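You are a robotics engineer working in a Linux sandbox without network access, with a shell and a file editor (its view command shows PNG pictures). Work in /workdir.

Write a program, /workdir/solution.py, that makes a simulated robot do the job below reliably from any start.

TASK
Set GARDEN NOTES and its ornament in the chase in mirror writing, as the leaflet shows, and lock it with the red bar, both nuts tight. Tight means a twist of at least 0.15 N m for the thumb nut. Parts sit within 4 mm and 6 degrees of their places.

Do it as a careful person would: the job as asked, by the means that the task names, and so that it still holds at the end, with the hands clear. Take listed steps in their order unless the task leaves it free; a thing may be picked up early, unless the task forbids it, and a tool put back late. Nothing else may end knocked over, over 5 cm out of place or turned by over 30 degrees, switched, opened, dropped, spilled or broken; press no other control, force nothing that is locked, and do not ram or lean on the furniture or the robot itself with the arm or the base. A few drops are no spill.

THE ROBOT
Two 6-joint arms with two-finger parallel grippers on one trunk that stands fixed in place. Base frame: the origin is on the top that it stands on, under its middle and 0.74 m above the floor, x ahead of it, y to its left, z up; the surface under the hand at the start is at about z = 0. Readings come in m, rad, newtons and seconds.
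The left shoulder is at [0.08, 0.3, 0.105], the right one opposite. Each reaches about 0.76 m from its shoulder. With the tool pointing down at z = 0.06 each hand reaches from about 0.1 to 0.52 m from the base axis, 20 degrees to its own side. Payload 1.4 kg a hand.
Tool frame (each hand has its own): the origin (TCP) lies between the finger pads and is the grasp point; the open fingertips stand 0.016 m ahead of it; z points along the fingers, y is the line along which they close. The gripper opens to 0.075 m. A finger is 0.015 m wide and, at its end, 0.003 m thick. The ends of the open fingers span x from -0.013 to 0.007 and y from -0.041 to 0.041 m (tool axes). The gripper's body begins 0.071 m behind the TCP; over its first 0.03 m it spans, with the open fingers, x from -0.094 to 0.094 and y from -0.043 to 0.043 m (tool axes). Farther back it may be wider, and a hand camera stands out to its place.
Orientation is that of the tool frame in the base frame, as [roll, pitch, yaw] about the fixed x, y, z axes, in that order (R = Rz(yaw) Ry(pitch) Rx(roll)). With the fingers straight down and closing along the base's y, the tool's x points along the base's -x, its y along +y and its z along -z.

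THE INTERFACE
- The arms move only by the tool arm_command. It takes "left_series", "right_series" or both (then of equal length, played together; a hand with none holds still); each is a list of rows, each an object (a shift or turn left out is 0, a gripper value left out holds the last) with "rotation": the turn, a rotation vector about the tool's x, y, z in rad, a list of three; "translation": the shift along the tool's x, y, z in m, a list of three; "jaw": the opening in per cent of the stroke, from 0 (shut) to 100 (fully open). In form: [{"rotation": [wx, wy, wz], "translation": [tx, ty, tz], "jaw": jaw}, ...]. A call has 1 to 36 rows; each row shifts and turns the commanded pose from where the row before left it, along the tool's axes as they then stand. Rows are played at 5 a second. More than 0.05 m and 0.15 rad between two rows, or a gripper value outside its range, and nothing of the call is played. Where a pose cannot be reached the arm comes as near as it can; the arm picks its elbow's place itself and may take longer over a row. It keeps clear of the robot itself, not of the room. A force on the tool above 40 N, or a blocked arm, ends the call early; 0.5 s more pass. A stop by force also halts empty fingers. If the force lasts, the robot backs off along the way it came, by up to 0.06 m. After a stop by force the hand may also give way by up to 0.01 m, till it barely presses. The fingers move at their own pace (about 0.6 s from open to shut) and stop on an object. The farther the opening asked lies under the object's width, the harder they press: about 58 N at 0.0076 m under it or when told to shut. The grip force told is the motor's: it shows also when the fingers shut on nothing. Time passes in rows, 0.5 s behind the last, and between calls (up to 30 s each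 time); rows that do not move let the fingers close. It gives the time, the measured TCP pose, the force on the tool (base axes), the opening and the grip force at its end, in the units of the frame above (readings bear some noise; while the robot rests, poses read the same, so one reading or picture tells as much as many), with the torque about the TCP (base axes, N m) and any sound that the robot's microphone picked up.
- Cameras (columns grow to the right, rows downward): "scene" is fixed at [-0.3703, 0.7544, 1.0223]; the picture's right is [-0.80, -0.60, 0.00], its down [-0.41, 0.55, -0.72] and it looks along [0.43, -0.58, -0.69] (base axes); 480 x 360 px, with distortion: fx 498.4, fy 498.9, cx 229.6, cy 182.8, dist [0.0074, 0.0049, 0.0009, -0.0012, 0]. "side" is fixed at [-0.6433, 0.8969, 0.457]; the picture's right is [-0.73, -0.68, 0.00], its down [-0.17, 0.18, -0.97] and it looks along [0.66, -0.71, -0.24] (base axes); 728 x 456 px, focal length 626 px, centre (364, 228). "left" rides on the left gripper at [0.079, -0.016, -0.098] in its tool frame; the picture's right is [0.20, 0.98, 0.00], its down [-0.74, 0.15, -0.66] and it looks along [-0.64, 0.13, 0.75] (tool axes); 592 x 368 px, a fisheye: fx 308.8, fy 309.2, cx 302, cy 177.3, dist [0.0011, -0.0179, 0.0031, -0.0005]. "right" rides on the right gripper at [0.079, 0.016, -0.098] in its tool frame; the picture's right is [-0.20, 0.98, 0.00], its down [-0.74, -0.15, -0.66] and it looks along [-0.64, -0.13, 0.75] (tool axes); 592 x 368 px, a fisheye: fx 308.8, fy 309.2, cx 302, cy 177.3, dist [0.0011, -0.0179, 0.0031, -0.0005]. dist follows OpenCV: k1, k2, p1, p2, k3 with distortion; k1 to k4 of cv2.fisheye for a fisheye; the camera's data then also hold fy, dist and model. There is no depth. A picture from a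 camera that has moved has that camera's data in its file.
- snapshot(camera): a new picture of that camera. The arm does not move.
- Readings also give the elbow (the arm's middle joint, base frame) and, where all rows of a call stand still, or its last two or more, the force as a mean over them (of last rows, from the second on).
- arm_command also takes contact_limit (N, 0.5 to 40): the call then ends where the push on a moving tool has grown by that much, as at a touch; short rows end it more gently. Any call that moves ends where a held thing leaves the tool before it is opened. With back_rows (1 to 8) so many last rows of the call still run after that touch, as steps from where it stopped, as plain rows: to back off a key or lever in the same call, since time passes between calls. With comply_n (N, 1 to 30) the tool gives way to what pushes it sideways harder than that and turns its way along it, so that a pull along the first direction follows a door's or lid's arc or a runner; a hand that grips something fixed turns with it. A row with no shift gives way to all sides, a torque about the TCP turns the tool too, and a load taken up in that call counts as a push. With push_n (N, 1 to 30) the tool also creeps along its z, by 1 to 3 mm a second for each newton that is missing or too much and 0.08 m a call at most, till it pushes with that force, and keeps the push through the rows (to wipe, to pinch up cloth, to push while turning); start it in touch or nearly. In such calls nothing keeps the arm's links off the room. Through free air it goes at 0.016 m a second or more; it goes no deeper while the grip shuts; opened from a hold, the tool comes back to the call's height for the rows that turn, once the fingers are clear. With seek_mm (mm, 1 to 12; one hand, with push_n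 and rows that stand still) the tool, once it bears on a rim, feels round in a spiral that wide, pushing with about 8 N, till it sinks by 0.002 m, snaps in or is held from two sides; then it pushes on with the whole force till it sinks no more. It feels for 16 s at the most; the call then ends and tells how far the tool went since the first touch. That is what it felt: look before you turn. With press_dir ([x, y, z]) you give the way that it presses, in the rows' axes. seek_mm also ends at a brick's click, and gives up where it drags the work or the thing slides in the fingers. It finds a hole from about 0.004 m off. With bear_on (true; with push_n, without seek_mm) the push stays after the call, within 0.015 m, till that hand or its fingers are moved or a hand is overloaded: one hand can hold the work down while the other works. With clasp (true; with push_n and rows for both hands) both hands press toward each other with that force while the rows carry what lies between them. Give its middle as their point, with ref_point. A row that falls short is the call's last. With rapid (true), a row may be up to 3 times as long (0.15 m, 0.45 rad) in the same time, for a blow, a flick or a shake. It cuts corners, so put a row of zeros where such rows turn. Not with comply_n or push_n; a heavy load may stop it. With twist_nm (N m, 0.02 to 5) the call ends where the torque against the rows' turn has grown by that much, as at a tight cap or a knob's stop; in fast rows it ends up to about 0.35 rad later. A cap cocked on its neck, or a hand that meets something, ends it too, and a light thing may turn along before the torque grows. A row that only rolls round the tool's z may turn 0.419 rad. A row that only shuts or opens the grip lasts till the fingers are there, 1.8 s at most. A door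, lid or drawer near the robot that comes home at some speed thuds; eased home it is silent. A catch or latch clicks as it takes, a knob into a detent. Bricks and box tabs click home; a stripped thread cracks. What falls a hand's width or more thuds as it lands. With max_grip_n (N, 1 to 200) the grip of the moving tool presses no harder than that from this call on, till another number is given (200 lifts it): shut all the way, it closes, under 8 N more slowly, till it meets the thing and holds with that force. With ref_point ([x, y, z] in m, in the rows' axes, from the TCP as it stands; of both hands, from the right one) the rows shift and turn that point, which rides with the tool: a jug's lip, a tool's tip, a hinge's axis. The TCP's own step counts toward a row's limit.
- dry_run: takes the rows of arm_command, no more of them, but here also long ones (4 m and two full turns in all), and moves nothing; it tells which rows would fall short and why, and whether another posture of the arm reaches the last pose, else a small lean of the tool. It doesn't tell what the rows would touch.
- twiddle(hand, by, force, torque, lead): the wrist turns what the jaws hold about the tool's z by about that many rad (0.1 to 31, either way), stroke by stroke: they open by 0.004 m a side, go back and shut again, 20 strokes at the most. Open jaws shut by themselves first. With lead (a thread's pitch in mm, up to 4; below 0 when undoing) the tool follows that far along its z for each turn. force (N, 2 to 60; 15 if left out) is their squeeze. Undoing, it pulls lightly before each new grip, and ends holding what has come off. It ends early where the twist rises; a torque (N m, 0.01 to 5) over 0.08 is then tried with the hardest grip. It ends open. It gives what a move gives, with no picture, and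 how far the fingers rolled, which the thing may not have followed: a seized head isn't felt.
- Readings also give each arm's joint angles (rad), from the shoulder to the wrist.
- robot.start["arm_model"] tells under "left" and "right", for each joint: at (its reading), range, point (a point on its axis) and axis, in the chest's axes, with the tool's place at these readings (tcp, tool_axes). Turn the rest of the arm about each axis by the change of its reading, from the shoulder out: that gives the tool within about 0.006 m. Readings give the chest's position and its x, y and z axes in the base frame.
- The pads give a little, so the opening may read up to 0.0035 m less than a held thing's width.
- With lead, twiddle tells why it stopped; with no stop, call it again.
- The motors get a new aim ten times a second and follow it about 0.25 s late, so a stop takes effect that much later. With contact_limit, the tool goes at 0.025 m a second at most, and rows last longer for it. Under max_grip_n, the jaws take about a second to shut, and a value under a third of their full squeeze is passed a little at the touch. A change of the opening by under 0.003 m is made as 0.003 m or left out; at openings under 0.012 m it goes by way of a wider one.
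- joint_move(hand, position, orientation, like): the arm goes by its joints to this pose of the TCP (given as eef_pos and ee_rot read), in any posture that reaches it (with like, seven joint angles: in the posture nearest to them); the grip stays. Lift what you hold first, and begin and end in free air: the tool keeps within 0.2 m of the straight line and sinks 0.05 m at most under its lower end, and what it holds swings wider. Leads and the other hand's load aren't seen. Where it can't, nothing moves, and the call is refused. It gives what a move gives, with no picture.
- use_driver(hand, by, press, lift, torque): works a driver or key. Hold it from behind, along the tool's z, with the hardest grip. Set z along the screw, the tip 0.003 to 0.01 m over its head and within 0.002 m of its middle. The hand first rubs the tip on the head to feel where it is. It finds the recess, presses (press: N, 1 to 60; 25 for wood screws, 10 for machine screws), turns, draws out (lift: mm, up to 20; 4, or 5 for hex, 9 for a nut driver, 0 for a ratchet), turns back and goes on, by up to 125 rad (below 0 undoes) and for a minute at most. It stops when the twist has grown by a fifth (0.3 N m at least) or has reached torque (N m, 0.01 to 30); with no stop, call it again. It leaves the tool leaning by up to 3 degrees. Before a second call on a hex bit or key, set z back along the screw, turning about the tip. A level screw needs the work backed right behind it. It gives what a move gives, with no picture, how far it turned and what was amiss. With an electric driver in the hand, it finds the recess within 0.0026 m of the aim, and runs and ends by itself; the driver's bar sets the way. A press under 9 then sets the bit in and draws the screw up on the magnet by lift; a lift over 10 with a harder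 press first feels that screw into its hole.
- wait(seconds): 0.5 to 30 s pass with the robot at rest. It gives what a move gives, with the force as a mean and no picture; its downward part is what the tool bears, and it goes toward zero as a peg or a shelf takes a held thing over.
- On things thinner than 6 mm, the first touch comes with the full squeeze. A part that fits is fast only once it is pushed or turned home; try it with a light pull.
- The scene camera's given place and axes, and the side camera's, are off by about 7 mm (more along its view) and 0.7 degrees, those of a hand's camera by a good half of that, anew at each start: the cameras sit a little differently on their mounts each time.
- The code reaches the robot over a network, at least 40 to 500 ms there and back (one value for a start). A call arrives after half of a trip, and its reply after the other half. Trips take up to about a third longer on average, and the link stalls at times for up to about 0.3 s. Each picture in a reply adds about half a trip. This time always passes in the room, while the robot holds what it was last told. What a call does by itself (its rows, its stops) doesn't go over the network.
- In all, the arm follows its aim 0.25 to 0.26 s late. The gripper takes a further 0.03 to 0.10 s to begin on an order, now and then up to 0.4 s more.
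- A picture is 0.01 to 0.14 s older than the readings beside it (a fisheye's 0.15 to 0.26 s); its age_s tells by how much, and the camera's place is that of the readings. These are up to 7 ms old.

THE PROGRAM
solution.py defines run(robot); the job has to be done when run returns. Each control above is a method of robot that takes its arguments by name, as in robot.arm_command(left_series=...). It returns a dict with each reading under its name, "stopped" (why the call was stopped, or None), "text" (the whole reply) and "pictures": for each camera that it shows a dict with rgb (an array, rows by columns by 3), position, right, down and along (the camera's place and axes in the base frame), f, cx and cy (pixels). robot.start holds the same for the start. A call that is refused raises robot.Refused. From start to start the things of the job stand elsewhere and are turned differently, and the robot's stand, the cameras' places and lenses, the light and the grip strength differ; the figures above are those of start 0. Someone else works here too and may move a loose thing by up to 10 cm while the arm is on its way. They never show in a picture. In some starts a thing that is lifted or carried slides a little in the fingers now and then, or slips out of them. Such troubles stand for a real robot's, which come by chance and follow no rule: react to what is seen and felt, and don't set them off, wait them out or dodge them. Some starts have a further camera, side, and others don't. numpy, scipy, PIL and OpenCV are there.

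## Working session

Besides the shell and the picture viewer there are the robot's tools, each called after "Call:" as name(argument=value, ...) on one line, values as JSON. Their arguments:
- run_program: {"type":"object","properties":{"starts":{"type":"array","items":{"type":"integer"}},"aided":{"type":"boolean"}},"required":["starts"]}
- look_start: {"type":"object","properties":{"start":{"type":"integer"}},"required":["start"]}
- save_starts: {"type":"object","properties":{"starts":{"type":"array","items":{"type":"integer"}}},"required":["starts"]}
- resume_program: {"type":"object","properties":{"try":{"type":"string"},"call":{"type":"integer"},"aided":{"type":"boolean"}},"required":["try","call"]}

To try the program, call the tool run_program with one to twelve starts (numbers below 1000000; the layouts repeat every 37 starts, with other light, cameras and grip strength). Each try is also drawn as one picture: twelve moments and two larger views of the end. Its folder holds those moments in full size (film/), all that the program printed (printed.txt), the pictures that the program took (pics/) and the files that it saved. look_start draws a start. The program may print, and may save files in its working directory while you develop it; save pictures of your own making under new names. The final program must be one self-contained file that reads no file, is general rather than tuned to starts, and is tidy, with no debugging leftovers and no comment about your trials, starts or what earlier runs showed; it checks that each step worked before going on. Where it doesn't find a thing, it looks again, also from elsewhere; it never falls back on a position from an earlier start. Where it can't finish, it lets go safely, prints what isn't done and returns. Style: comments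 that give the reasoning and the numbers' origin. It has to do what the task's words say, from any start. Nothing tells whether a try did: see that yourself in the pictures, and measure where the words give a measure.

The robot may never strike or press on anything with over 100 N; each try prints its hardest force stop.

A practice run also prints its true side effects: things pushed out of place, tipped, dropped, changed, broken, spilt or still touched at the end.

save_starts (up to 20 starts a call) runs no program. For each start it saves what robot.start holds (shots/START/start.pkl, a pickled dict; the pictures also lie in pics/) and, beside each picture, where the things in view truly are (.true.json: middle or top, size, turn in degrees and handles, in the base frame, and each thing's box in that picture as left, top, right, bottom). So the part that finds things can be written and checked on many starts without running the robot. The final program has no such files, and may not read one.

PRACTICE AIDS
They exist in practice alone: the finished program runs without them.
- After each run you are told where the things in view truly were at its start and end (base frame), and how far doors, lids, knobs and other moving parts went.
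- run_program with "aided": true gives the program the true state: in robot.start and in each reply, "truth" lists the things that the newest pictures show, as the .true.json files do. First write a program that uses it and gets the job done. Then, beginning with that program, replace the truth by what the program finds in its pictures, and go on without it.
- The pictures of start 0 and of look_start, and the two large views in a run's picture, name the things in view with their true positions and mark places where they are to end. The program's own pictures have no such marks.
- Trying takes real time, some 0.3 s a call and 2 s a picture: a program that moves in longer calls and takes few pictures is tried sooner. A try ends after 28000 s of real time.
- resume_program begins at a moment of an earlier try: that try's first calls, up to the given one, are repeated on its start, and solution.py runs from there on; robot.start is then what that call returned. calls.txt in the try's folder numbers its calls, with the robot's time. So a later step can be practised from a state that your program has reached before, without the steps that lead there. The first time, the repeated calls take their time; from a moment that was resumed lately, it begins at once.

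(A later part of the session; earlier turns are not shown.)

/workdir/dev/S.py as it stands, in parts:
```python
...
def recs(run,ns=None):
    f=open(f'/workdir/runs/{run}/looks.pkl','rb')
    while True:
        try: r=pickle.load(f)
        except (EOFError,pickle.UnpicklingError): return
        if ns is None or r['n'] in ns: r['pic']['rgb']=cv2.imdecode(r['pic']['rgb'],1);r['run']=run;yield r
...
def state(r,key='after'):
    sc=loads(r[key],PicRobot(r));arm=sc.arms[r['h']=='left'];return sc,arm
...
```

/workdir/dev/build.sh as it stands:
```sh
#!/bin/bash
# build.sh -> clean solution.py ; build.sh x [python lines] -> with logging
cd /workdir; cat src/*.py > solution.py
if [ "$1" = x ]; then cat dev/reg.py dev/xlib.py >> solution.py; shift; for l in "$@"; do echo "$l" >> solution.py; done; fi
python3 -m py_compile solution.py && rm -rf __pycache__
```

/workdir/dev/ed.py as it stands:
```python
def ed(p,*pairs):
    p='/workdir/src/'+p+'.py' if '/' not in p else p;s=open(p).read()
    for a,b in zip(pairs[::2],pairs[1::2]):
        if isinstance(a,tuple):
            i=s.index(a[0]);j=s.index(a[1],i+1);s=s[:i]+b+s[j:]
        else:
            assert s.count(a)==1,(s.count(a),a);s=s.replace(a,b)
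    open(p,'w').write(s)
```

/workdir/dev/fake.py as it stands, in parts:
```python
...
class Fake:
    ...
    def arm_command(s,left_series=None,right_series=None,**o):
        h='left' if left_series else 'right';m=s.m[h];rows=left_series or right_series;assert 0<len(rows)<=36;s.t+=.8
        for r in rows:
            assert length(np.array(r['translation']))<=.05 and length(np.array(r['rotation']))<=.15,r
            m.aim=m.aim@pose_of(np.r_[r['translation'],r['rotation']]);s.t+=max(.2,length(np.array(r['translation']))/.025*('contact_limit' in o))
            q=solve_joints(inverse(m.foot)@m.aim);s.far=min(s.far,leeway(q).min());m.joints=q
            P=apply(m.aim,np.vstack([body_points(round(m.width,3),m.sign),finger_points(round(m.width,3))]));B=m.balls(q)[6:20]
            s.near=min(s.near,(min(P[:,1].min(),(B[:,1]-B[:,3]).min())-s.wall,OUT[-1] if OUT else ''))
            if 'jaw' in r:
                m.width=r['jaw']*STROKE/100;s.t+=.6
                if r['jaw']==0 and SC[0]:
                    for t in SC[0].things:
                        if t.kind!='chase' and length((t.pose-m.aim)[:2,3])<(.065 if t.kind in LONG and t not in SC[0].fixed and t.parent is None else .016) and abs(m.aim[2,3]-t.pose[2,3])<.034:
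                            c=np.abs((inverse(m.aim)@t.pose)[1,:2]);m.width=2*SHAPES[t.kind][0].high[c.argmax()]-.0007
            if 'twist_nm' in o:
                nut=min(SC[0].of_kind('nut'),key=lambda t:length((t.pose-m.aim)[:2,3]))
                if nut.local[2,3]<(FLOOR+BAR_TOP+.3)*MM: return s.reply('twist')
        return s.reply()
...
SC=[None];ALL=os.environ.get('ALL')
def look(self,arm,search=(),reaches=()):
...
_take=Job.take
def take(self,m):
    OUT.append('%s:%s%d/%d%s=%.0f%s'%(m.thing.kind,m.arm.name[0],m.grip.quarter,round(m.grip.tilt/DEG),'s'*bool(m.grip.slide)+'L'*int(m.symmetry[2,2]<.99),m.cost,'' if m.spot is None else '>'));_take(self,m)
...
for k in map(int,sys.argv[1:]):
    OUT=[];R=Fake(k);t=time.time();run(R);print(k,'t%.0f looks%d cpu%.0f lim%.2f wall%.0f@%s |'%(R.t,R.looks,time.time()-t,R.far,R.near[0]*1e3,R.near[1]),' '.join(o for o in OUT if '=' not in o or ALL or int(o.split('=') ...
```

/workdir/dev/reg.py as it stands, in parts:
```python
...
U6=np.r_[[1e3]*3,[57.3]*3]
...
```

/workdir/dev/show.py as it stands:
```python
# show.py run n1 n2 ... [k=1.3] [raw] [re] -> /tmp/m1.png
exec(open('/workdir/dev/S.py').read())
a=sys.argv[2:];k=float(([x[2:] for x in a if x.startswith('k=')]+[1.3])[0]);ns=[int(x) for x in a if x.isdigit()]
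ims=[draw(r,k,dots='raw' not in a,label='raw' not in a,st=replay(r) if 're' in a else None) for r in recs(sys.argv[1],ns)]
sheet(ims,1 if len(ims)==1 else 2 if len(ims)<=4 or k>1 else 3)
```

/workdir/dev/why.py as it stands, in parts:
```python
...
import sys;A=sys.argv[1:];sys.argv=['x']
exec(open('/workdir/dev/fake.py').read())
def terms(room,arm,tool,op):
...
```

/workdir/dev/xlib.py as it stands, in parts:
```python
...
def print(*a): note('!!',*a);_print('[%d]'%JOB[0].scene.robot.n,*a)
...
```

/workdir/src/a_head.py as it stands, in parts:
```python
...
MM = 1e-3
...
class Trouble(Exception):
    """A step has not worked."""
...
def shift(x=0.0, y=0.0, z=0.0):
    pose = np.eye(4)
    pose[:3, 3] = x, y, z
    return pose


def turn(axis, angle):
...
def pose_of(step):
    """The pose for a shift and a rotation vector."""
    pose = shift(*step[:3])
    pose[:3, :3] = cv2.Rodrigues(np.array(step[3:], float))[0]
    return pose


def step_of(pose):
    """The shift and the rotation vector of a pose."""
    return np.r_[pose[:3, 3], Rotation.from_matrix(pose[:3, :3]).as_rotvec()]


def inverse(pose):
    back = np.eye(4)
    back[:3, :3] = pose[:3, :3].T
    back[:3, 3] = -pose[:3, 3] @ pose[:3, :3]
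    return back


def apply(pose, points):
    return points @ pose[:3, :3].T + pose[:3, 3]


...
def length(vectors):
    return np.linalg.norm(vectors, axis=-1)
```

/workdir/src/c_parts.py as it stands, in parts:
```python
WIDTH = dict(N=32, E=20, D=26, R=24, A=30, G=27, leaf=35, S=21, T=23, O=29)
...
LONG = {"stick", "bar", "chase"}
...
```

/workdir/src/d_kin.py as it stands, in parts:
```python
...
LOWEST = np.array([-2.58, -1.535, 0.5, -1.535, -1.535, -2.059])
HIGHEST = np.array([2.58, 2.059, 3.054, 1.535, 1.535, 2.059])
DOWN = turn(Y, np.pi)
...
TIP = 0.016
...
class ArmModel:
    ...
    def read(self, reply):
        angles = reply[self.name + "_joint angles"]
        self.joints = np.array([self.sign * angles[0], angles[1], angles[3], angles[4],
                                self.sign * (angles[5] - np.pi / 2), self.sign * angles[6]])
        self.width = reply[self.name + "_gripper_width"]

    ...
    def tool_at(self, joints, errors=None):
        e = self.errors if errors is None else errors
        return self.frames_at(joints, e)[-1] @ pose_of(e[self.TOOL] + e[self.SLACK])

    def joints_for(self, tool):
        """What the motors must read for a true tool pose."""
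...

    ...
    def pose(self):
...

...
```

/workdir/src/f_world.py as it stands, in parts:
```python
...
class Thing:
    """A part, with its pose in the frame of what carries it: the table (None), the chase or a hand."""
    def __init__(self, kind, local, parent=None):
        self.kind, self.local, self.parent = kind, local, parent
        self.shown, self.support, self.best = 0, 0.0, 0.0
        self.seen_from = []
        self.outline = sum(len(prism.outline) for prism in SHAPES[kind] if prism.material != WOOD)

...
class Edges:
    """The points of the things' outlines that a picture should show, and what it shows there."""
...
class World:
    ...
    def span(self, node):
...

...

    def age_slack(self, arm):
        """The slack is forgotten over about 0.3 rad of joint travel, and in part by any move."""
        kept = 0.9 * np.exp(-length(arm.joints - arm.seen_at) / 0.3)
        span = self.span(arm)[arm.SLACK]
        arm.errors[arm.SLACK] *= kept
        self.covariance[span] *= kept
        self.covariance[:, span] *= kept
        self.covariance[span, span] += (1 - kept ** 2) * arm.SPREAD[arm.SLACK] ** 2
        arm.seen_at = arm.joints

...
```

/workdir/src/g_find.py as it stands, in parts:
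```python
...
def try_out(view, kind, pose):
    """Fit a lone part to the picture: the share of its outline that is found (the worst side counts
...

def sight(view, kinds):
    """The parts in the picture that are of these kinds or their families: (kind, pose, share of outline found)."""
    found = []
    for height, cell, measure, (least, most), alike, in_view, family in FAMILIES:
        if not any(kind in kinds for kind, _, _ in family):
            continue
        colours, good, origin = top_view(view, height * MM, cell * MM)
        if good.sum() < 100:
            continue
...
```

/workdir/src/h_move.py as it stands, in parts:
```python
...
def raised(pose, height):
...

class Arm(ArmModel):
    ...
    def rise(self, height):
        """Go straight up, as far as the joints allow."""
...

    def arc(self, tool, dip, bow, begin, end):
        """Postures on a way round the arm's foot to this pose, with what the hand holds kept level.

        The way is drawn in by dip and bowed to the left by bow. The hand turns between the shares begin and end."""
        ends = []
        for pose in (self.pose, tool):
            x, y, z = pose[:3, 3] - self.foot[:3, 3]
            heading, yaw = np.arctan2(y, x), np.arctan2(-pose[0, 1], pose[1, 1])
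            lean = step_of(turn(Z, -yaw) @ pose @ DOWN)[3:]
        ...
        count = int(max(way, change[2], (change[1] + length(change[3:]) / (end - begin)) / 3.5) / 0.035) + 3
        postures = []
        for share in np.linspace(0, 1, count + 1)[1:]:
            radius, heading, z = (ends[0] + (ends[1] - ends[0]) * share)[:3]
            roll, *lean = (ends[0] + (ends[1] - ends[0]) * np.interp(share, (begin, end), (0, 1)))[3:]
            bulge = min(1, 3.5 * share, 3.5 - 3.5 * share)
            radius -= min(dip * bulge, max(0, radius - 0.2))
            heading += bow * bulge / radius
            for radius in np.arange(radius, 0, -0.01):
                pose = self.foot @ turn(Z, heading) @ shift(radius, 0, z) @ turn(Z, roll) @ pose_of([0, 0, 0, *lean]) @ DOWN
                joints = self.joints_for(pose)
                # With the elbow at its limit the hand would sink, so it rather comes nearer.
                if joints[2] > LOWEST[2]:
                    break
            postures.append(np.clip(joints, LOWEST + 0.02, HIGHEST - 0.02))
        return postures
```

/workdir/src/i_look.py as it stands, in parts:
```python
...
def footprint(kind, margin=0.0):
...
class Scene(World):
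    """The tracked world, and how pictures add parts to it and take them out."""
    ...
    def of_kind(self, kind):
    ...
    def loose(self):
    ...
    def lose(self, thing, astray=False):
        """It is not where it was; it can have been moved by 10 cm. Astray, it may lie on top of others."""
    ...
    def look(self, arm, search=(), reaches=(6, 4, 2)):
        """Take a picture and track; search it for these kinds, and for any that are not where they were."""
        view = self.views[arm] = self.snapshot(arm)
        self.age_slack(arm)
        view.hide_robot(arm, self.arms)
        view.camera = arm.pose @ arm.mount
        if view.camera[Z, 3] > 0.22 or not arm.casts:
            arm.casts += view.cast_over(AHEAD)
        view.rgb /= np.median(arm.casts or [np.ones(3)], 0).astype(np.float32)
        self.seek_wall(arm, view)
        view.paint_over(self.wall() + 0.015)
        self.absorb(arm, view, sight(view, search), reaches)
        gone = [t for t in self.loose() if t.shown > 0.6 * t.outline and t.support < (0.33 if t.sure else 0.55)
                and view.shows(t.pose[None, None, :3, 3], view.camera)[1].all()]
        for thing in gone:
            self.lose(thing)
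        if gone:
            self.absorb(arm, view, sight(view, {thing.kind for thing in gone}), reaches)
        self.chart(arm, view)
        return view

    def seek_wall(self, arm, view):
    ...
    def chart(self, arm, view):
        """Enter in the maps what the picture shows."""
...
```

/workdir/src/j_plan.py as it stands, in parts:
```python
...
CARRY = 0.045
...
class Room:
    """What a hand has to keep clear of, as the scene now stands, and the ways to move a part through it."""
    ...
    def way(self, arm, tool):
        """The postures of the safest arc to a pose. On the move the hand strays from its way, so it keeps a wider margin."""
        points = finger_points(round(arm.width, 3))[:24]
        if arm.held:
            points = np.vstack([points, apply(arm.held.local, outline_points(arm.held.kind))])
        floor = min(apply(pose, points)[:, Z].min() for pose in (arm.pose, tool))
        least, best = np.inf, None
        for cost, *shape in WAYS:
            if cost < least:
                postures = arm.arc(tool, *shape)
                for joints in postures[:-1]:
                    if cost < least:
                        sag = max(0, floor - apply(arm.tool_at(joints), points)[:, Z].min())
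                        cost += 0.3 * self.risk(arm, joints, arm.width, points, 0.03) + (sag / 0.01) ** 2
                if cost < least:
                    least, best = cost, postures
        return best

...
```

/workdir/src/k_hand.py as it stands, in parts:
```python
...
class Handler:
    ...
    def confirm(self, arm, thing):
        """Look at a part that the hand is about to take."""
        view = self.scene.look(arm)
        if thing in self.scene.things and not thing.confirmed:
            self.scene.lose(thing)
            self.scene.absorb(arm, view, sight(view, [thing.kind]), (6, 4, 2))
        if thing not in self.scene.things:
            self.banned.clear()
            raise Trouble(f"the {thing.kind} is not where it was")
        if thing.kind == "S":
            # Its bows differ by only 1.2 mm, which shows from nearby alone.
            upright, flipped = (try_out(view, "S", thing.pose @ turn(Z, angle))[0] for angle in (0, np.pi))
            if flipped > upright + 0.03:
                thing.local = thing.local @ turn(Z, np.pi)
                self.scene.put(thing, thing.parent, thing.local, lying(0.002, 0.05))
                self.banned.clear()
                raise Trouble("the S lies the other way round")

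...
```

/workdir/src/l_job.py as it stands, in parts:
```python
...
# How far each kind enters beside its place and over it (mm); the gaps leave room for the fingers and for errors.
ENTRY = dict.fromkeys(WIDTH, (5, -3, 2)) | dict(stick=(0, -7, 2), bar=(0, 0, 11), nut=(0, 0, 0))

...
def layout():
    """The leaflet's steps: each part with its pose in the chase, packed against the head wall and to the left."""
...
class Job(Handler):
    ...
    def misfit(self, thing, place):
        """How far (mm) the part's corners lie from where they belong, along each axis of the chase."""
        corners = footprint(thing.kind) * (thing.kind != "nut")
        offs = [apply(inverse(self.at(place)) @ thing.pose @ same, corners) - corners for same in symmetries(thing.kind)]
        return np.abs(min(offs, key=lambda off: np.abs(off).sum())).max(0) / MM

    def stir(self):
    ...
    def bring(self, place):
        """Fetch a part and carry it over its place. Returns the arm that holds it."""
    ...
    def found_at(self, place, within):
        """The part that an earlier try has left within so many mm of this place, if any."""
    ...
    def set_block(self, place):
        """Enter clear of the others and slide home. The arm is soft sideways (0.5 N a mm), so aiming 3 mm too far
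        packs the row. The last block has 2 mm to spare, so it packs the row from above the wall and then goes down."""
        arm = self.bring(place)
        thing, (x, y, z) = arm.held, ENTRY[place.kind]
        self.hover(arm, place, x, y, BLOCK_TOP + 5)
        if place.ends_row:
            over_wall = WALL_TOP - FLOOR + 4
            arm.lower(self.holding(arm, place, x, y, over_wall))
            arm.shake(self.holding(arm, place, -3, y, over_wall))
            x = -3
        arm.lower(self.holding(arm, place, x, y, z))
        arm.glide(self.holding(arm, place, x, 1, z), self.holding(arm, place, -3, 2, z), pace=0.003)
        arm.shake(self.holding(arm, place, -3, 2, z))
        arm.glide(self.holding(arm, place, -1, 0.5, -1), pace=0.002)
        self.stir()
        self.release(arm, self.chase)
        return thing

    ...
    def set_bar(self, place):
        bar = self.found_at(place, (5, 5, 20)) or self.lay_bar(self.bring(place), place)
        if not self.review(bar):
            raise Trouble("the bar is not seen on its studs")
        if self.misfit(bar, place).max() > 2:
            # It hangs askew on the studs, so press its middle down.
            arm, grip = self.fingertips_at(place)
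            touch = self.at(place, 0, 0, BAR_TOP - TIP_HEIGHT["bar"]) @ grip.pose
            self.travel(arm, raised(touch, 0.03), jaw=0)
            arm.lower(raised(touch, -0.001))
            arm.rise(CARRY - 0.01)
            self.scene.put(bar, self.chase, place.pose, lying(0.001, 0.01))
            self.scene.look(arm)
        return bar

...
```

```bash
cd /workdir; python3 - <<'E'
exec(open('/workdir/dev/ed.py').read())
ed('f_world','self.shown, self.support, self.best = 0, 0.0, 0.0','self.shown, self.support, self.best, self.votes = 0, 0.0, 0.0, 0.0',
'''    def age_slack(self, arm):''','''    def turn_round(self, thing):
        thing.local = thing.local @ turn(Z, np.pi)
        signs = np.ones(len(self.covariance))
        signs[self.span(thing)] = -1, -1, 1, -1, -1, 1
        self.covariance *= np.outer(signs, signs)

    def age_slack(self, arm):''')
ed('g_find','''def sight(view, kinds):''','''def raggedness(view, kind, pose):
    """How unevenly the picture's edges lie along the outline of a block's face; a sharp fit scatters by 0.4 pixels."""
    local = inverse(view.camera) @ try_out(view, kind, pose)[1]
    edges = Edges(view, [Thing(kind, local)], [local], 3)
    offsets = edges.offsets[edges.inky]
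    return np.log1p(((offsets - np.median(offsets)) / 0.4) ** 2).mean() if len(offsets) > 30 else np.nan


def sight(view, kinds):''')
ed('i_look','''        self.chart(arm, view)
        return view
''','''        for thing in self.loose():
            if thing.kind == "S" and thing.confirmed:
                self.vote_on(thing, view)
        self.chart(arm, view)
        return view

    def vote_on(self, thing, view):
        """The bows of the S differ by only 1.2 mm, so all pictures vote on which way round it lies, near ones more."""
        upright, turned = (raggedness(view, thing.kind, thing.pose @ turn(Z, angle)) for angle in (0, np.pi))
        thing.votes += np.nan_to_num(turned - upright) / length((thing.pose - view.camera)[:3, 3]) ** 2
        if thing.votes < 0:
            thing.votes = -thing.votes
            self.turn_round(thing)
''')
ed('k_hand','''        view = self.scene.look(arm)
        if thing in self.scene.things and not thing.confirmed:
            self.scene.lose(thing)''','''        before = thing.pose
        view = self.scene.look(arm)
        if thing in self.scene.things and not thing.confirmed:
            self.scene.lose(thing)''',
('        if thing not in self.scene.things:\n            self.banned.clear()','    def take('),'''        if thing not in self.scene.things or before[:3, X] @ thing.pose[:3, X] < 0:
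            self.banned.clear()
            raise Trouble(f"the {thing.kind} does not lie as it seemed to")

''')
E
grep -n "^!!\|DONE" runs/024_start149/log.txt | cut -c1-120; python3 dev/show.py 024_start154 197 k=1.5
```

```text
69:DONE 0 stick [-0.   0.1 -0.1  0.   0.  -0.2] 78/0.97
94:!! N: the N lies 3 mm off its place
114:DONE 1 N [ 0.6  0.1  0.  -0.  -0.   0.5] 133/0.83
139:DONE 2 E [ 0.2  0.   0.1 -0.   0.  -0.7] 97/0.79
181:DONE 3 D [ 0.3 -0.1  0.1  0.   0.1 -0.8] 122/0.76
201:DONE 4 R [ 0.4 -0.   0.1 -0.   0.   0.5] 112/0.83
248:DONE 5 A [ 0.1 -1.1  0.1 -0.  -0.  -0.1] 106/0.81
271:DONE 6 G [ 0.6 -0.4  0.1 -0.  -0.  -0.1] 135/0.85
316:DONE 7 stick [ 0.   2.4  0.  -0.   0.  -0.1] 37/0.95
340:DONE 8 leaf [-0.1 -0.6  0.1 -0.   0.  -0.5] 99/0.71
362:DONE 9 S [-0.1 -0.2  0.1  0.  -0.   0.2] 119/0.74
386:DONE 10 E [ 0.3  0.2  0.1 -0.  -0.  -0.6] 94/0.84
409:DONE 11 T [ 0.   0.   0.   0.   0.  -0.3] 82/0.88
431:DONE 12 O [-0.  -0.2  0.1  0.   0.  -0.5] 134/0.80
453:DONE 13 N [ 0.1 -0.5  0.1  0.   0.   0.1] 115/0.81
498:!! stick: the stick lies 3 mm off its place
522:!! stick: the stick lies 3 mm off its place
546:!! stick: the stick lies 3 mm off its place
570:DONE 14 stick [ 0.   2.9  0.  -0.  -0.   0. ] 36/0.97
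605:DONE 15 bar [-0.2  0.2  0.   0.  -0.   0.5] 146/0.53
685:DONE 16 nut [ 0.2 -0.8  0.2  0.  -0.   0. ] 36/0.79
759:DONE 17 nut [ 0.4 -0.3 -0.   0.   0.   0. ] 40/0.91
761:!! The forme is set and locked.
```

View /tmp/m1.png

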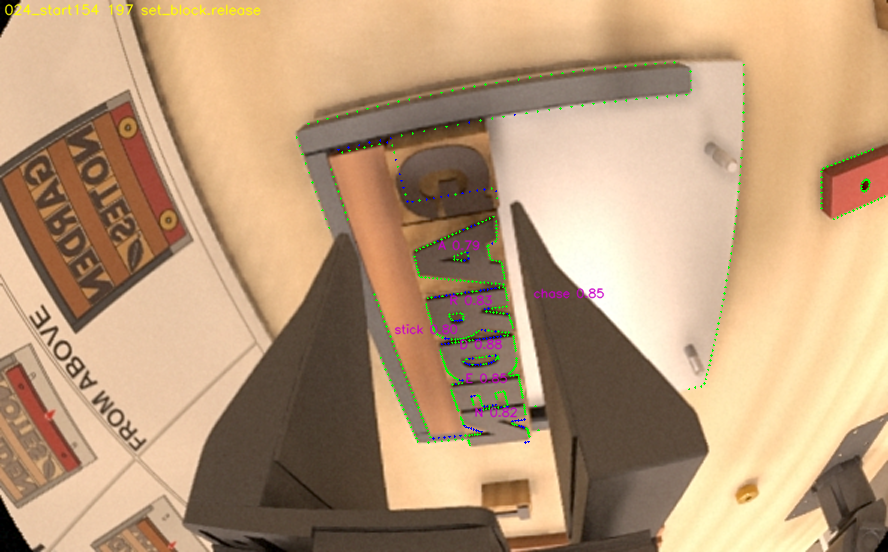

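```bash
cd /workdir; sed -n 86,96p runs/024_start149/log.txt | cut -c1-150; sed -n 470,499p runs/024_start149/log.txt | grep "LOOK" | cut -c1-150; n=$(sed -n 470,499p runs/024_start149/log.txt | grep LOOK | tail -1 | cut -d' ' -f1); m=$(sed -n 86,96p runs/024_start149/log.txt | grep LOOK | tail -1 | cut -d' ' -f1); python3 dev/show.py 024_start149 $m $n k=1.6
```

```text
81 192 l hover.settle.shake  H[ 4.9 -3.5 27.5  0.2 -0.  -0.1] lag [  0   7 -19  14   4  -1] F [ 2 -2  1] M0.01 w32.8 
82 194 l set_block.lower  H[ 3.9 -4.1  1.3 -0.1  0.2  0. ] lag [ 0  9 -9 -4  5 -2] F [1 0 3] M-0.01 w32.8 
83 196 l set_block  H[ 0.3  1.9  2.3 -0.1 -0.6  0.4] lag [ 2  1 -7 12 -6 11] F [ 2 -2  4] M0.05 w32.8 
84 198 l set_block.shake  H[-0.9  1.3  2.3 -0.1 -0.6  0.1] lag [  0   5 -14  13  -8   4] F [ 4 -3  3] M0.02 w32.8 
85 199 l set_block  H[ 1.6  0.6  1.9  0.2 -0.7 -0.2] lag [ 0  7 -6  7 -7 -2] F [-2  1  3] M-0.03 w32.8 
86 200 l set_block.release  T[-6.3  1.7 32.5] lag [-2  2 -2  5 -7 -2] F [-4  2  0] M-0.03 w45.7 
87 202 l set_block.release.rise  T[-5.3  2.5 66.1] lag [  0   4 -17  19   1   0] F [-1  1 -1] M0.03 w45.7 
88 LOOK l set_block.release 19 chase:186/0.85   
!! N: the N lies 3 mm off its place
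TAKE N left 2 24  cost 3.9 [455.5  26.6] 
89 209 l take.take.travel  T[-4.8 -1.4 69.7] lag [ 0  1 -8  0 11 -9] F [ 1  0 -1] M-0.01 w45.7 
428 LOOK l set_stick.lay_stick.release 19 chase:94/0.94   
435 LOOK l set_stick.push_home 19 chase:87/0.91   
442 LOOK l set_stick.push_home 19 chase:87/0.91   
449 LOOK l set_stick.push_home 19 chase:86/0.93   
```

View /tmp/m1.png

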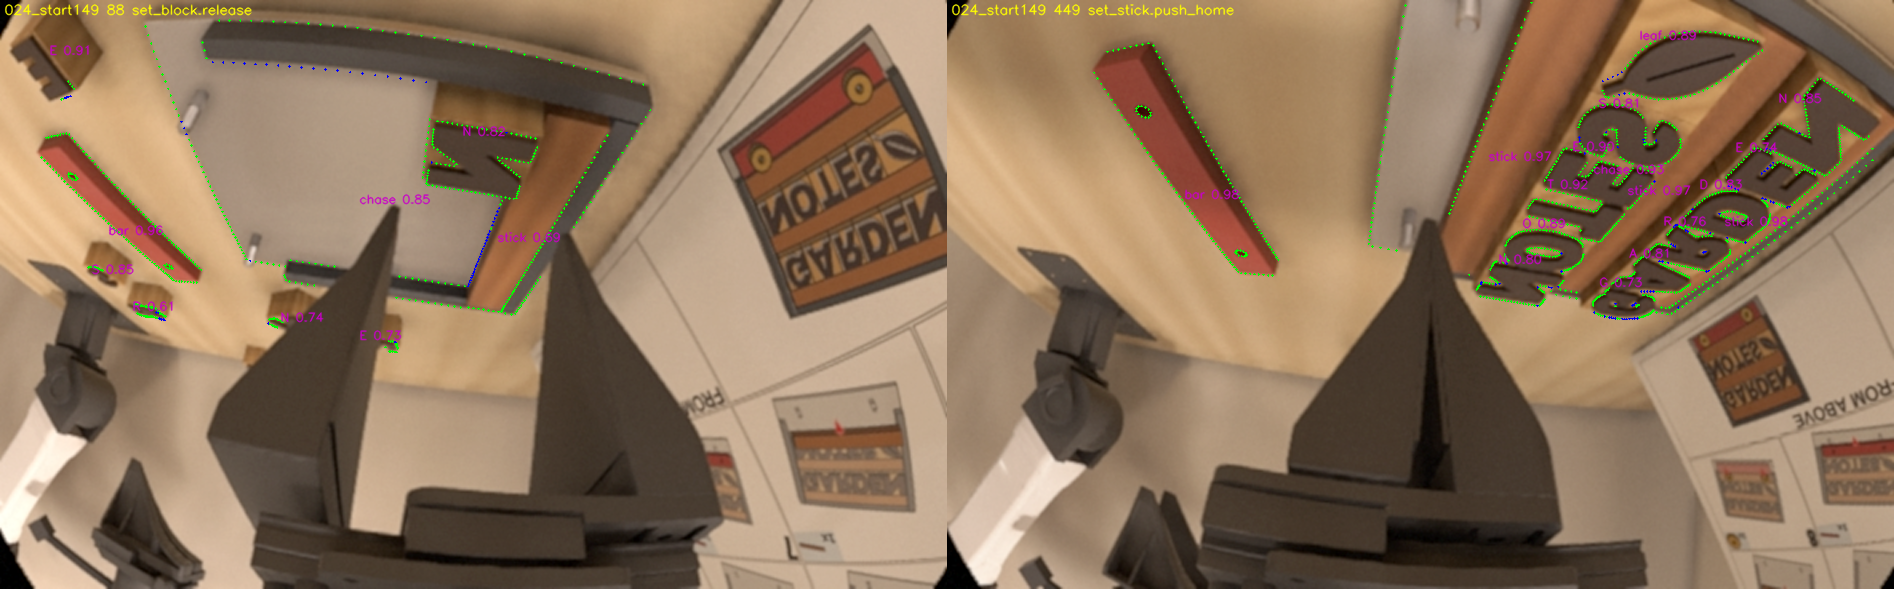

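```bash
cd /workdir; python3 - <<'E'
exec(open('/workdir/dev/ed.py').read())
ed('l_job','''        return np.abs(min(offs, key=lambda off: np.abs(off).sum())).max(0) / MM
''','''        off = min(offs, key=lambda off: np.abs(off).sum()) / MM
        # A stick's glossy side can pass for the floor, which makes it seem up to 3 mm deeper in than it can be.
        off[:, Y] -= np.clip(off[:, Y].mean(), 0, 3) * (thing.kind == "stick")
        return np.abs(off).max(0)
''','''        arm = self.bring(place)
        thing, (x, y, z) = arm.held, ENTRY[place.kind]
''','''        if thing := self.found_at(place, 2):
            return thing
        arm = self.bring(place)
        thing, (x, y, z) = arm.held, ENTRY[place.kind]
''')
E
cat > /tmp/t6.py <<'E'
exec(open('/workdir/dev/S.py').read())
Thing.votes=0
r=next(recs('024_start154',[197]));sc,arm=state(r,'before')
g=sc.of_kind('G')[0];pl=layout()[6].pose
print(step_of(inverse(pl)@g.local)*U6)
_l=Scene.lose
def lose(s,t,astray=False): print('lose',t.kind,t.shown,t.outline,t.support,step_of(inverse(pl)@t.local)*U6);_l(s,t,astray)
Scene.lose=lose
_s=sight
def sight(v,k):
    o=_s(v,k);print([(a,round(c,2)) for a,b,c in o]);return o
sc.look(arm)
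for r in recs('024_start154',[199,201]):
    sc,arm=state(r);print(step_of(inverse(pl)@sc.of_kind('G')[0].local)*U6)
E
python3 /tmp/t6.py; grep -A28 "TAKE G right 0 16" runs/024_start154/log.txt | grep "LOOK\|DONE" | cut -c1-150
```

```text
[-0.7  1.7  0.   0.   0.  -0.1]
[]
lose G 138 127 0.2398509794569488 [-0.7  1.7  0.  -0.   0.  -0.1]
[]
[ 0.9 -0.9  0.   0.   0.   0.3]
[ 0.8 -0.9  0.   0.   0.  -0.4]
204 LOOK r take.take.confirm 19 chase:105/0.88   
212 LOOK r set_block.hover.follow 19 chase:94/0.85 stick:36/0.23 A:124/0.56 G*:114/0.86 held[ 0.9  0.2 -0.2  0.1  0.4  0. ]  
221 LOOK r set_block.release 19 chase:107/0.89   
DONE 6 G [ 0.4 -0.8  0.1 -0.  -0.   0.1] 135/0.82
226 LOOK l take.take.confirm 19 chase:40/0.77   
```

```bash
cd /workdir; cat > /tmp/t7.py <<'E'
exec(open('/workdir/dev/S.py').read())
Thing.votes=0
n=0
for run in sys.argv[1:]:
  for r in recs(run):
    if not r['tag'].endswith('release'): continue
    res=[]
    for re in((6,4,2),(10,6,4,2)):
        sc,arm=state(r,'before');t=sc.things[-1];sc.look(arm,reaches=re);res.append((t in sc.things,t.support,t.local,np.mean([x.support for x in sc.things if x.shown>12])))
    d=step_of(inverse(res[0][2])@res[1][2])*U6;n+=1
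    if abs(res[0][1]-res[1][1])>.08 or np.abs(d[:2]).max()>.6 or res[0][0]!=res[1][0] or abs(res[0][3]-res[1][3])>.03: print(run,r['n'],t.kind,[(a,round(b,2),round(m,2)) for a,b,_,m in res],d)
print(n)
E
(python3 /tmp/t7.py 024_start{149,151,152,154,155} & python3 /tmp/t7.py 024_start{158,164,166,170,183}; wait) 2>&1 | sed 's/np.float64//g'
```

```text
024_start166 384 O [(False, (0.17), (0.9)), (True, (0.77), (0.89))] [-2.3 -0.3  0.1  0.  -0.   0. ]
024_start166 445 stick [(True, (0.32), (0.78)), (True, (0.89), (0.81))] [-2.2 -1.3  0.   0.   0.   0.7]
97
024_start149 128 E [(True, (0.79), (0.74)), (True, (0.78), (0.79))] [-0.   0.1 -0.   0.   0.   0.1]
024_start149 166 D [(True, (0.76), (0.72)), (True, (0.76), (0.81))] [-0.1  0.1  0.   0.   0.   0.2]
024_start152 426 N [(True, (0.85), (0.89)), (True, (0.86), (0.85))] [-0. -0.  0.  0. -0. -0.]
024_start154 197 G [(False, (0.24), (0.85)), (True, (0.78), (0.85))] [ 2.  -2.7  0.1  0.   0.  -0.3]
024_start155 493 bar [(True, (0.55), (0.79)), (True, (0.44), (0.78))] [ 0.1 -0.5 -0.1  0.  -0.   0.7]
024_start155 584 nut [(True, (0.69), (0.69)), (True, (0.73), (0.73))] [-0.  -0.1  0.   0.   0.   0. ]
102
```

```bash
cd /workdir; python3 - <<'E'
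exec(open('/workdir/dev/ed.py').read())
ed('k_hand','''        arm.rise(CARRY - 0.01)
        self.scene.look(arm)

    def put_down''','''        arm.rise(CARRY - 0.01)
        self.scene.look(arm, reaches=(10, 6, 4, 2))

    def put_down''')
E
grep -B14 "^!! D: some" runs/024_start166/log.txt | cut -c1-170; grep -B12 "^!! N: some" runs/024_start158/log.txt | cut -c1-170;  grep -B8 -A14 "^!! stick: the stick has sl" runs/024_start170/log.txt | cut -c1-170
```

```text
123 273 l take.settle.shake   lag [1 3 0 3 2 0] F [0 0 0] M0.00 w45.7 
124 276 l take.settle.shake   lag [ 0  2  1 -1  3 -1] F [-1  1  0] M0.00 w45.7 
125 277 l fetch.take.take   lag [ 2  2  0 -1  3 -1] F [ 0 -1  0] M-0.03 w32.9 
126 278 l take.take.rise   lag [ 1 -4 -3 10  1  1] F [ 0  0 -2] M0.02 w32.9 
127 285 l bring.carry.travel  H[ 5.1 -3.3 37.5 -0.5 -0.1  0.8] lag [  2   8 -12  13  10  14] F [-2  2 -1] M0.00 w32.9 
128 288 l hover.settle.shake  H[ 3.2 -4.2 28.9 -0.2  0.2 -0. ] lag [ 1 -2  6  2  1  0] F [0 0 0] M-0.01 w32.9 
129 290 l hover.settle.shake  H[ 6.7 -1.6 27.1  0.3 -0.3  0.1] lag [-1  1 -5  0  1  0] F [ 2 -3  0] M-0.04 w32.9 
130 292 l hover.settle.shake  H[ 4.8 -2.4 27.4 -0.   0.  -0. ] lag [ 1  3 -9  7  1  0] F [1 0 0] M-0.01 w32.9 
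131 LOOK l set_block.hover.follow 19 chase:98/0.87 D*:73/0.85 held[-0.7  0.2  0.1  0.3 -0.3 -0.2]  
132 295 l hover.settle.shake  H[ 5.2 -3.8 27.5  0.1  0.2  0. ] lag [-3  1 -5  6 -2 -2] F [-2  4  0] M0.01 w32.9 
133 297 l set_block.lower  H[ 6.  -1.7 14.3  0.3  0.  -0.1] lag [ -4   8  40 -55  -5  -4] F [-2  3 -1] M0.02 w32.9 STOP stopped in row 6 (left hand): the force on the too
134 298 l set_block.lower.reset_aim joint_move H[ 6.  -1.7 14.6  0.3  0.  -0.1] lag [ 0  0  1 -1  0  0] F [ 1 -1  0] M-0.01 w32.9 
135 299 l set_block.lower  H[ 6.4 -1.3 13.9  0.3  0.  -0.1] lag [ -3  13  33 -51  -5  -4] F [-2  3 -1] M-0.02 w32.9 STOP stopped in row 4 (left hand): the force on the to
136 300 l set_block.lower.reset_aim joint_move H[ 6.2 -1.5 14.1  0.2  0.  -0.1] lag [0 0 1 0 0 0] F [-1  2  1] M-0.01 w32.9 
!! D: something is in the way, 12 mm too high
DONE 12 O [-0.1 -0.1  0.1 -0.   0.  -0.3] 134/0.80
===== 13 N call 430 t 1029 real 2395 moves 2026 pics 253 n 76 cpu 76
TAKE N left 2 16 L cost 9.1 [573.9 246.9] spot[460. 160.]
431 1038 r take.travel.park   lag [ 0  1  1  8  8 17] F [0 0 1] M0.03 w46.1 
432 1039 l travel.aims_for.reset_aim joint_move  lag [0 0 0 0 0 0] F [0 0 0] M0.01 w46.1 
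433 1046 l take.take.travel   lag [ 1  7 -9 12 -9  5] F [-4  1 -1] M0.00 w46.1 
434 1049 l take.take.shake   lag [ 0 -2  1 -5 -5  2] F [1 0 0] M-0.02 w46.1 
435 LOOK l take.take.confirm 19    
436 1052 l take.take.lower   lag [ -1   3  78 -85  -3  10] F [-2  1  0] M0.01 w46.1 STOP stopped in row 4 (left hand): the force on the tool changed by as much as was ask
437 1053 l take.lower.reset_aim joint_move  lag [0 0 0 0 0 0] F [-1  0  0] M-0.03 w46.1 
438 1055 l take.take.lower   lag [ -1   7  25 -42   3  10] F [-2  2  0] M-0.01 w46.1 STOP stopped in row 5 (left hand): the force on the tool changed by as much as was as
439 1056 l take.lower.reset_aim joint_move  lag [-1  0 -2 -1  0  0] F [ 2 -1  0] M0.03 w46.1 
!! N: something is in the way, 7 mm too high
388 819 r take.take.shake   lag [ -2   5 -16  13  -3  -2] F [-1  0  1] M-0.01 w33.0 
389 LOOK r take.take.confirm 19    
390 822 r take.take.lower   lag [-1  6 -9 -1 -9 -8] F [0 0 2] M0.01 w33.0 
391 824 r take.settle.shake   lag [  0   5 -10  13  -3  -1] F [1 0 1] M0.01 w33.0 
392 825 r fetch.take.take   lag [ 0  5 -8  9 -1 -1] F [-1 -3  0] M0.03 w20.0 
393 827 r take.take.rise   lag [ 1 -3 -8 10 -3  1] F [ 1  2 -1] M-0.02 w20.0 
394 829 r bring.carry.travel   lag [-317 -381  436   -1    6  479] F [3 2 0] M0.01 w0.0 STOP stopped in row 8 (right hand): the held thing left the tool; the commanded po
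395 830 r carry.travel.reset_aim joint_move  lag [ 0  0 -1  3  0 -3] F [ 0  0 -1] M0.00 w0.0 
!! stick: the stick has slipped
396 831 r free_hand   lag [ 0  0 -1  3  0 -3] F [0 0 0] M0.03 w8.0 
397 832 r free_hand.rise   lag [ 2 -4 -3 11 -3  0] F [ 1  0 -1] M-0.03 w8.0 
398 835 r survey.glance.travel   lag [-4 -7  3  2 12  3] F [ 0 -1 -2] M0.04 w0.0 
399 LOOK r survey.glance 19 chase:131/0.93 stick:56/0.48 stick+:103/0.99   wall-635
400 840 r survey.glance.travel   lag [ -2  -7   5  -5  -6 -12] F [0 0 0] M-0.01 w0.0 
401 LOOK r survey.glance 19 chase:46/0.87   wall-635
TAKE stick right 2 8  cost 4.0 [383.8 -30.6] 
402 844 r take.take.travel   lag [  3   0   9 -15  13  -7] F [ 0 -1  1] M-0.04 w33.0 
403 847 r take.take.shake   lag [-4  0 -5  0  2  0] F [1 1 0] M0.02 w33.0 
404 LOOK r take.take.confirm 19 chase:48/0.90   
405 849 r take.take.lower   lag [ -6   4   1 -14  -6  -3] F [0 0 0] M-0.01 w33.0 
406 851 r take.settle.shake   lag [-3  3 -5  1 -5 -3] F [0 1 0] M-0.01 w33.0 
407 854 r take.settle.shake   lag [ 0  2 -9  6 -3 -1] F [0 0 0] M-0.02 w33.0 
408 856 r take.settle.shake   lag [-1  2  1  1 -1 -2] F [ 0 -1  0] M0.01 w33.0 
```

```bash
cd /workdir; python3 - <<'E'
exec(open('/workdir/dev/ed.py').read())
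ed('l_job','dict.fromkeys(WIDTH, (5, -3, 2))','dict.fromkeys(WIDTH, (5, -5, 2))')
ed('/workdir/dev/fake.py','for t in SC[0].things:\n                        if t.kind','for t in sorted(SC[0].things,key=lambda t:-length((t.pose-m.aim@shift(z=TIP))[:2,3])*(.3 if t.kind in LONG and t.parent is None and abs((inverse(t.pose)@m.aim@shift(z=TIP))[1,3])<.006 else 1)):\n                        if t.kind',
"            if 'jaw' in r:\n","            if len(rows)>2 and sys._getframe(2).f_code.co_name in('travel','park'):\n                A=[a for a in SC[0].arms if a.name==h][0] if SC[0] else None\n                s.leaf=min(s.leaf,(min(P[:,2].min(),apply(m.aim@A.held.local,footprint(A.held.kind))[:,2].min() if A and A.held else 9),OUT[-1] if OUT else ''))\n            if 'jaw' in r:\n",
"wall%.0f@%s |'%(R.t,R.looks,time.time()-t,R.far,R.near[0]*1e3,R.near[1])","wall%.0f low%.0f@%s |'%(R.t,R.looks,time.time()-t,R.far,R.near[0]*1e3,R.leaf[0]*1e3,R.leaf[1])")
E
(timeout 570 python3 dev/fake.py $(seq 0 2 36) > /tmp/f0.txt 2>&1 & timeout 570 python3 dev/fake.py $(seq 1 2 35) > /tmp/f1.txt 2>&1; wait); cat /tmp/f0.txt /tmp/f1.txt | grep -v "set and locked" | cut -c1-190
```

```text
0 t1453 looks96 cpu33 lim-0.00 wall6 low32@N:r0/36=7 | survey17 N:r0/36=7 (240) (240) regrasps 5
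2 t1447 looks99 cpu25 lim-0.00 wall22 low43@stick:l0/-8=3 | survey24 A:r2/-32=6 (240) (240) regrasps 3
4 t1479 looks95 cpu18 lim-0.00 wall19 low43@stick:l2/-8=3 | survey11 stick:r0/0=6> nut:r0/0=6> (240) nut:r0/0=6> (240) regrasps 7
6 t1280 looks82 cpu13 lim-0.00 wall27 low43@stick:l0/-8=3 | survey8 O:r3/-24=6> (240) (240) regrasps 2
8 t1353 looks86 cpu16 lim-0.00 wall25 low43@stick:r2/0=1 | survey11 (230) (240) regrasps 2
10 t1450 looks92 cpu19 lim0.00 wall15 low35@O:r2/36=8> | survey10 O:r2/36=8> N:l3/-24=7> (240) (230) regrasps 6
12 t1453 looks94 cpu21 lim-0.00 wall11 low43@stick:r0/0=1 | survey12 (220) (230) regrasps 5
14 t1451 looks100 cpu24 lim-0.00 wall9 low43@stick:r2/0=2 | survey26 O:r3/-16=6> (240) (230) regrasps 2
16 t1412 looks102 cpu24 lim-0.00 wall51 low37@stick:r2/0=2 | survey28 stick:r2/8L=10> (230) (240) regrasps 1
18 t1484 looks98 cpu23 lim-0.00 wall16 low39@stick:r0/-8=3 | survey18 O:r1/32=7> stick:r0/32s=10> (220) nut:r0/-16=9 (140) regrasps 3
20 t1364 looks87 cpu18 lim0.00 wall124 low42@stick:r2/-8=3 | survey9 stick:l0/0=6> (230) nut:l0/0=6> (240) regrasps 3
22 t1361 looks93 cpu25 lim-0.00 wall8 low27@S:r1/32=8> | survey19 S:r1/32=8> (240) (240) regrasps 2
24 t1372 looks86 cpu17 lim-0.00 wall48 low43@stick:r2/-16=4 | survey9 D:r0/-24=6> (240) (230) regrasps 3
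26 t1430 looks91 cpu23 lim-0.00 wall14 low42@stick:r2/0=2 | survey12 stick:l2/0=6> leaf:l2/-24=6> O:r2/-16=6 stick:l0/-32=6 (240) (240) regrasps 4
28 t1372 looks88 cpu24 lim-0.00 wall6 low43@stick:r2/-16=4 | survey15 (240) (240) regrasps 2
30 t1457 looks99 cpu24 lim0.00 wall28 low42@stick:r0/-8=3 | survey15 stick:l0/0=6> stick:l2/0=6> (240) (230) regrasps 6
32 t1443 looks93 cpu26 lim0.00 wall26 low43@stick:l0/0=2 | survey11 N:r0/24=6> (230) (220) regrasps 5
34 t1322 looks85 cpu17 lim-0.00 wall50 low43@stick:r0/0=1 | survey11 stick:l2/0=6> (240) (240) regrasps 2
36 t1496 looks100 cpu30 lim-0.00 wall49 low43@stick:l0/0=2 | survey19 (230) (230) regrasps 5
1 t1387 looks91 cpu33 lim0.00 wall9 low43@stick:l0/-8=3 | survey18 (240) (240) regrasps 2
3 t1398 looks90 cpu23 lim-0.00 wall4 low43@stick:r2/0=1 | survey10 (230) (230) regrasps 4
5 t1337 looks87 cpu16 lim-0.00 wall45 low43@stick:l0/-16=3 | survey14 (230) (220) regrasps 1
7 t1323 looks84 cpu20 lim0.00 wall22 low43@stick:l0/-8=3 | survey10 (240) (230) regrasps 2
9 t1322 looks90 cpu20 lim0.00 wall12 low43@stick:r2/8=3 | survey21 (240) (240) regrasps 0
11 t1348 looks87 cpu19 lim-0.00 wall8 low43@stick:l0/-8=3 | survey13 E:l3/-24=6> (230) (240) regrasps 2
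13 t1355 looks86 cpu16 lim-0.00 wall11 low43@stick:r2/0=2 | survey14 (240) (220) regrasps 1
15 t1306 looks85 cpu19 lim0.00 wall126 low42@stick:r2/-8=3 | survey10 stick:l0/0=6> (230) (240) regrasps 2
17 t1382 looks90 cpu19 lim-0.00 wall12 low39@stick:l0/-8=3 | survey14 A:l2/-16=6> stick:l2/8=6> (240) (240) regrasps 3
19 t1295 looks80 cpu23 lim-0.00 wall65 low13@D:r0/32=4 | survey9 (240) (230) regrasps 0
21 t1368 looks89 cpu26 lim-0.00 wall12 low43@E:l0/16=5> | survey14 (230) (230) regrasps 2
23 t1420 looks92 cpu23 lim-0.00 wall15 low41@bar:r0/8=2 | survey15 bar:l2/0=6> (240) (230) regrasps 3
25 t1365 looks88 cpu20 lim-0.00 wall63 low43@stick:r2/-16=3 | survey9 stick:l0/0=6> (230) (240) regrasps 4
27 t1356 looks92 cpu22 lim-0.00 wall32 low43@stick:r2/0=2 | survey19 O:r1/32=7> (240) (240) regrasps 2
29 t1526 looks104 cpu56 lim-0.00 wall38 low43@stick:l0/-16=3 | survey27 (240) (240) regrasps 4
31 t1448 looks102 cpu30 lim-0.00 wall7 low43@stick:r2/8=4 | survey29 leaf:l3/-32=8> (240) (240) regrasps 2
33 t1519 looks98 cpu32 lim-0.00 wall10 low43@stick:r2/-8=2 | survey16 nut:l0/-16=10 (110) (230) regrasps 4
35 t1341 looks83 cpu22 lim-0.00 wall25 low43@stick:r0/0=1 | survey12 O:r0/16=8 (250) (240) regrasps 1
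```

```bash
cd /workdir; cat > /tmp/t8.py <<'E'
src=open('/workdir/dev/fake.py').read().split("for k in map(int")[0];exec(src)
np.set_printoptions(precision=2)
_way=Room.way
def way(self,arm,tool):
    P=_way(self,arm,tool)
    if arm.held:
        z=[apply(arm.tool_at(q)@arm.held.local,footprint(arm.held.kind))[:,2].min()*1e3 for q in [arm.joints]+P]
        if min(z)<38:
            print(OUT[-1]);
            for q,a in zip([arm.joints]+P,z):
                if a<43: print('  ',q,'%.0f'%a)
    return P
Room.way=way
for k in map(int,sys.argv[1:]):
    OUT=[];R=Fake(k);run(R)
E
(python3 /tmp/t8.py 19 0 > /tmp/f0.txt & python3 /tmp/t8.py 22 10 > /tmp/f1.txt; wait); cat /tmp/f0.txt /tmp/f1.txt
```

```text
D:r0/32=4
   [ 0.83  0.64  1.4   1.51  0.33 -0.57] 37
   [ 0.8   0.67  1.36  1.51  0.29 -0.49] 31
   [ 0.76  0.69  1.32  1.51  0.25 -0.42] 25
   [ 0.73  0.71  1.29  1.51  0.21 -0.34] 21
   [ 0.69  0.72  1.27  1.51  0.17 -0.27] 17
   [ 0.66  0.73  1.26  1.51  0.12 -0.2 ] 15
   [ 0.62  0.73  1.26  1.51  0.08 -0.13] 13
   [ 0.58  0.73  1.26  1.51  0.04 -0.07] 13
   [ 0.54  0.72  1.28  1.51  0.   -0.  ] 14
   [ 0.5   0.7   1.3   1.51 -0.04  0.07] 16
   [ 0.46  0.7   1.32  1.51 -0.08  0.13] 17
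   [ 0.42  0.71  1.29  1.51 -0.12  0.2 ] 16
   [ 0.39  0.72  1.27  1.51 -0.17  0.27] 17
   [ 0.35  0.73  1.26  1.51 -0.21  0.34] 19
   [ 0.32  0.73  1.26  1.51 -0.25  0.42] 22
   [ 0.29  0.72  1.27  1.51 -0.29  0.5 ] 26
   [ 0.26  0.71  1.29  1.51 -0.33  0.58] 31
   [ 0.23  0.69  1.31  1.51 -0.37  0.67] 37
The forme is set and locked.
N:r0/36=7
   [ 0.71  0.45  1.75  1.51  0.2  -0.28] 41
   [ 0.68  0.47  1.73  1.51  0.16 -0.23] 38
   [ 0.66  0.48  1.72  1.51  0.13 -0.18] 35
   [ 0.64  0.49  1.7   1.51  0.09 -0.13] 34
   [ 0.62  0.49  1.7   1.51  0.06 -0.08] 32
   [ 0.6   0.49  1.7   1.51  0.02 -0.03] 32
   [ 0.57  0.49  1.7   1.51 -0.02  0.02] 32
   [ 0.55  0.49  1.71  1.51 -0.05  0.07] 33
   [ 0.53  0.48  1.72  1.51 -0.09  0.12] 34
   [ 0.5   0.47  1.74  1.51 -0.12  0.17] 36
   [ 0.48  0.45  1.76  1.51 -0.16  0.22] 39
   [ 0.46  0.44  1.78  1.51 -0.19  0.27] 42
The forme is set and locked.
S:r1/32=8>
   [-0.01  0.54  1.56  1.51  0.25 -0.42] 40
   [-0.04  0.56  1.53  1.51  0.21 -0.35] 36
   [-0.07  0.57  1.51  1.51  0.17 -0.29] 32
   [-0.1   0.59  1.5   1.51  0.13 -0.22] 29
   [-0.13  0.59  1.49  1.51  0.09 -0.15] 28
   [-0.16  0.59  1.49  1.51  0.06 -0.09] 27
   [-0.19  0.59  1.49  1.51  0.02 -0.02] 27
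   [-0.22  0.58  1.51  1.51 -0.02  0.04] 28
   [-0.25  0.57  1.53  1.51 -0.06  0.1 ] 29
   [-0.29  0.55  1.56  1.51 -0.1   0.16] 32
   [-0.32  0.53  1.59  1.51 -0.14  0.23] 35
   [-0.36  0.52  1.6   1.51 -0.18  0.29] 38
   [-0.42  0.52  1.59  1.51 -0.22  0.36] 40
   [-0.47  0.53  1.59  1.51 -0.26  0.44] 42
The forme is set and locked.
O:r2/36=8>
   [ 0.22  0.42  1.81  1.51  0.15 -0.2 ] 42
   [ 0.21  0.43  1.78  1.51  0.11 -0.15] 39
   [ 0.18  0.45  1.76  1.51  0.08 -0.11] 37
   [ 0.15  0.46  1.75  1.51  0.04 -0.06] 36
   [ 0.12  0.46  1.74  1.51  0.01 -0.01] 35
   [ 0.1   0.47  1.74  1.51 -0.03  0.04] 35
   [ 0.07  0.47  1.74  1.51 -0.06  0.09] 35
   [ 0.04  0.46  1.74  1.51 -0.1   0.14] 36
   [ 0.02  0.46  1.75  1.51 -0.14  0.19] 38
   [-0.01  0.45  1.76  1.51 -0.17  0.24] 40
The forme is set and locked.
```

```bash
cd /workdir; python3 - <<'E'
exec(open('/workdir/dev/ed.py').read())
ed('h_move',('            for radius in np.arange(radius, 0, -0.01):','        return postures'),'''            pose = self.foot @ turn(Z, heading) @ shift(radius, 0, z) @ turn(Z, roll) @ pose_of([0, 0, 0, *lean]) @ DOWN
            postures.append(self.posture_over(pose, points))
''','def arc(self, tool, dip, bow, begin, end):','def arc(self, tool, points, dip, bow, begin, end):',
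'''    def arc(self''','''    def posture_over(self, tool, points):
        """The posture nearest to a pose. A joint at its limit lets the hand sink, so it is aimed higher till the
        lowest of these points on it is where it should be."""
        lowest = apply(tool, points)[:, Z].min()
        for _ in range(8):
            joints = np.clip(self.joints_for(tool), LOWEST + 0.02, HIGHEST - 0.02)
            sag = lowest - apply(self.tool_at(joints), points)[:, Z].min()
            if sag < 0.002:
                break
            tool = raised(tool, 1.3 * sag)
        return joints

    def arc(self''')
ed('j_plan','postures = arm.arc(tool, *shape)','postures = arm.arc(tool, points, *shape)')
E
(python3 /tmp/t8.py 19 0 16 > /tmp/f0.txt & python3 /tmp/t8.py 22 10 18 > /tmp/f1.txt; wait); cat /tmp/f0.txt /tmp/f1.txt;  python3 dev/fake.py 19 22
```

```text
The forme is set and locked.
The forme is set and locked.
The forme is set and locked.
The forme is set and locked.
The forme is set and locked.
The forme is set and locked.
The forme is set and locked.
19 t1289 looks80 cpu21 lim-0.00 wall65 low43@stick:r2/0=1 | survey9 (240) (230) regrasps 0
The forme is set and locked.
22 t1365 looks93 cpu28 lim-0.00 wall8 low43@stick:r0/-16=3 | survey19 S:r1/32=8> (240) (240) regrasps 2
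```

```bash
cd /workdir; dev/build.sh x 'CAP=9000'
```

```text
(no output)
```

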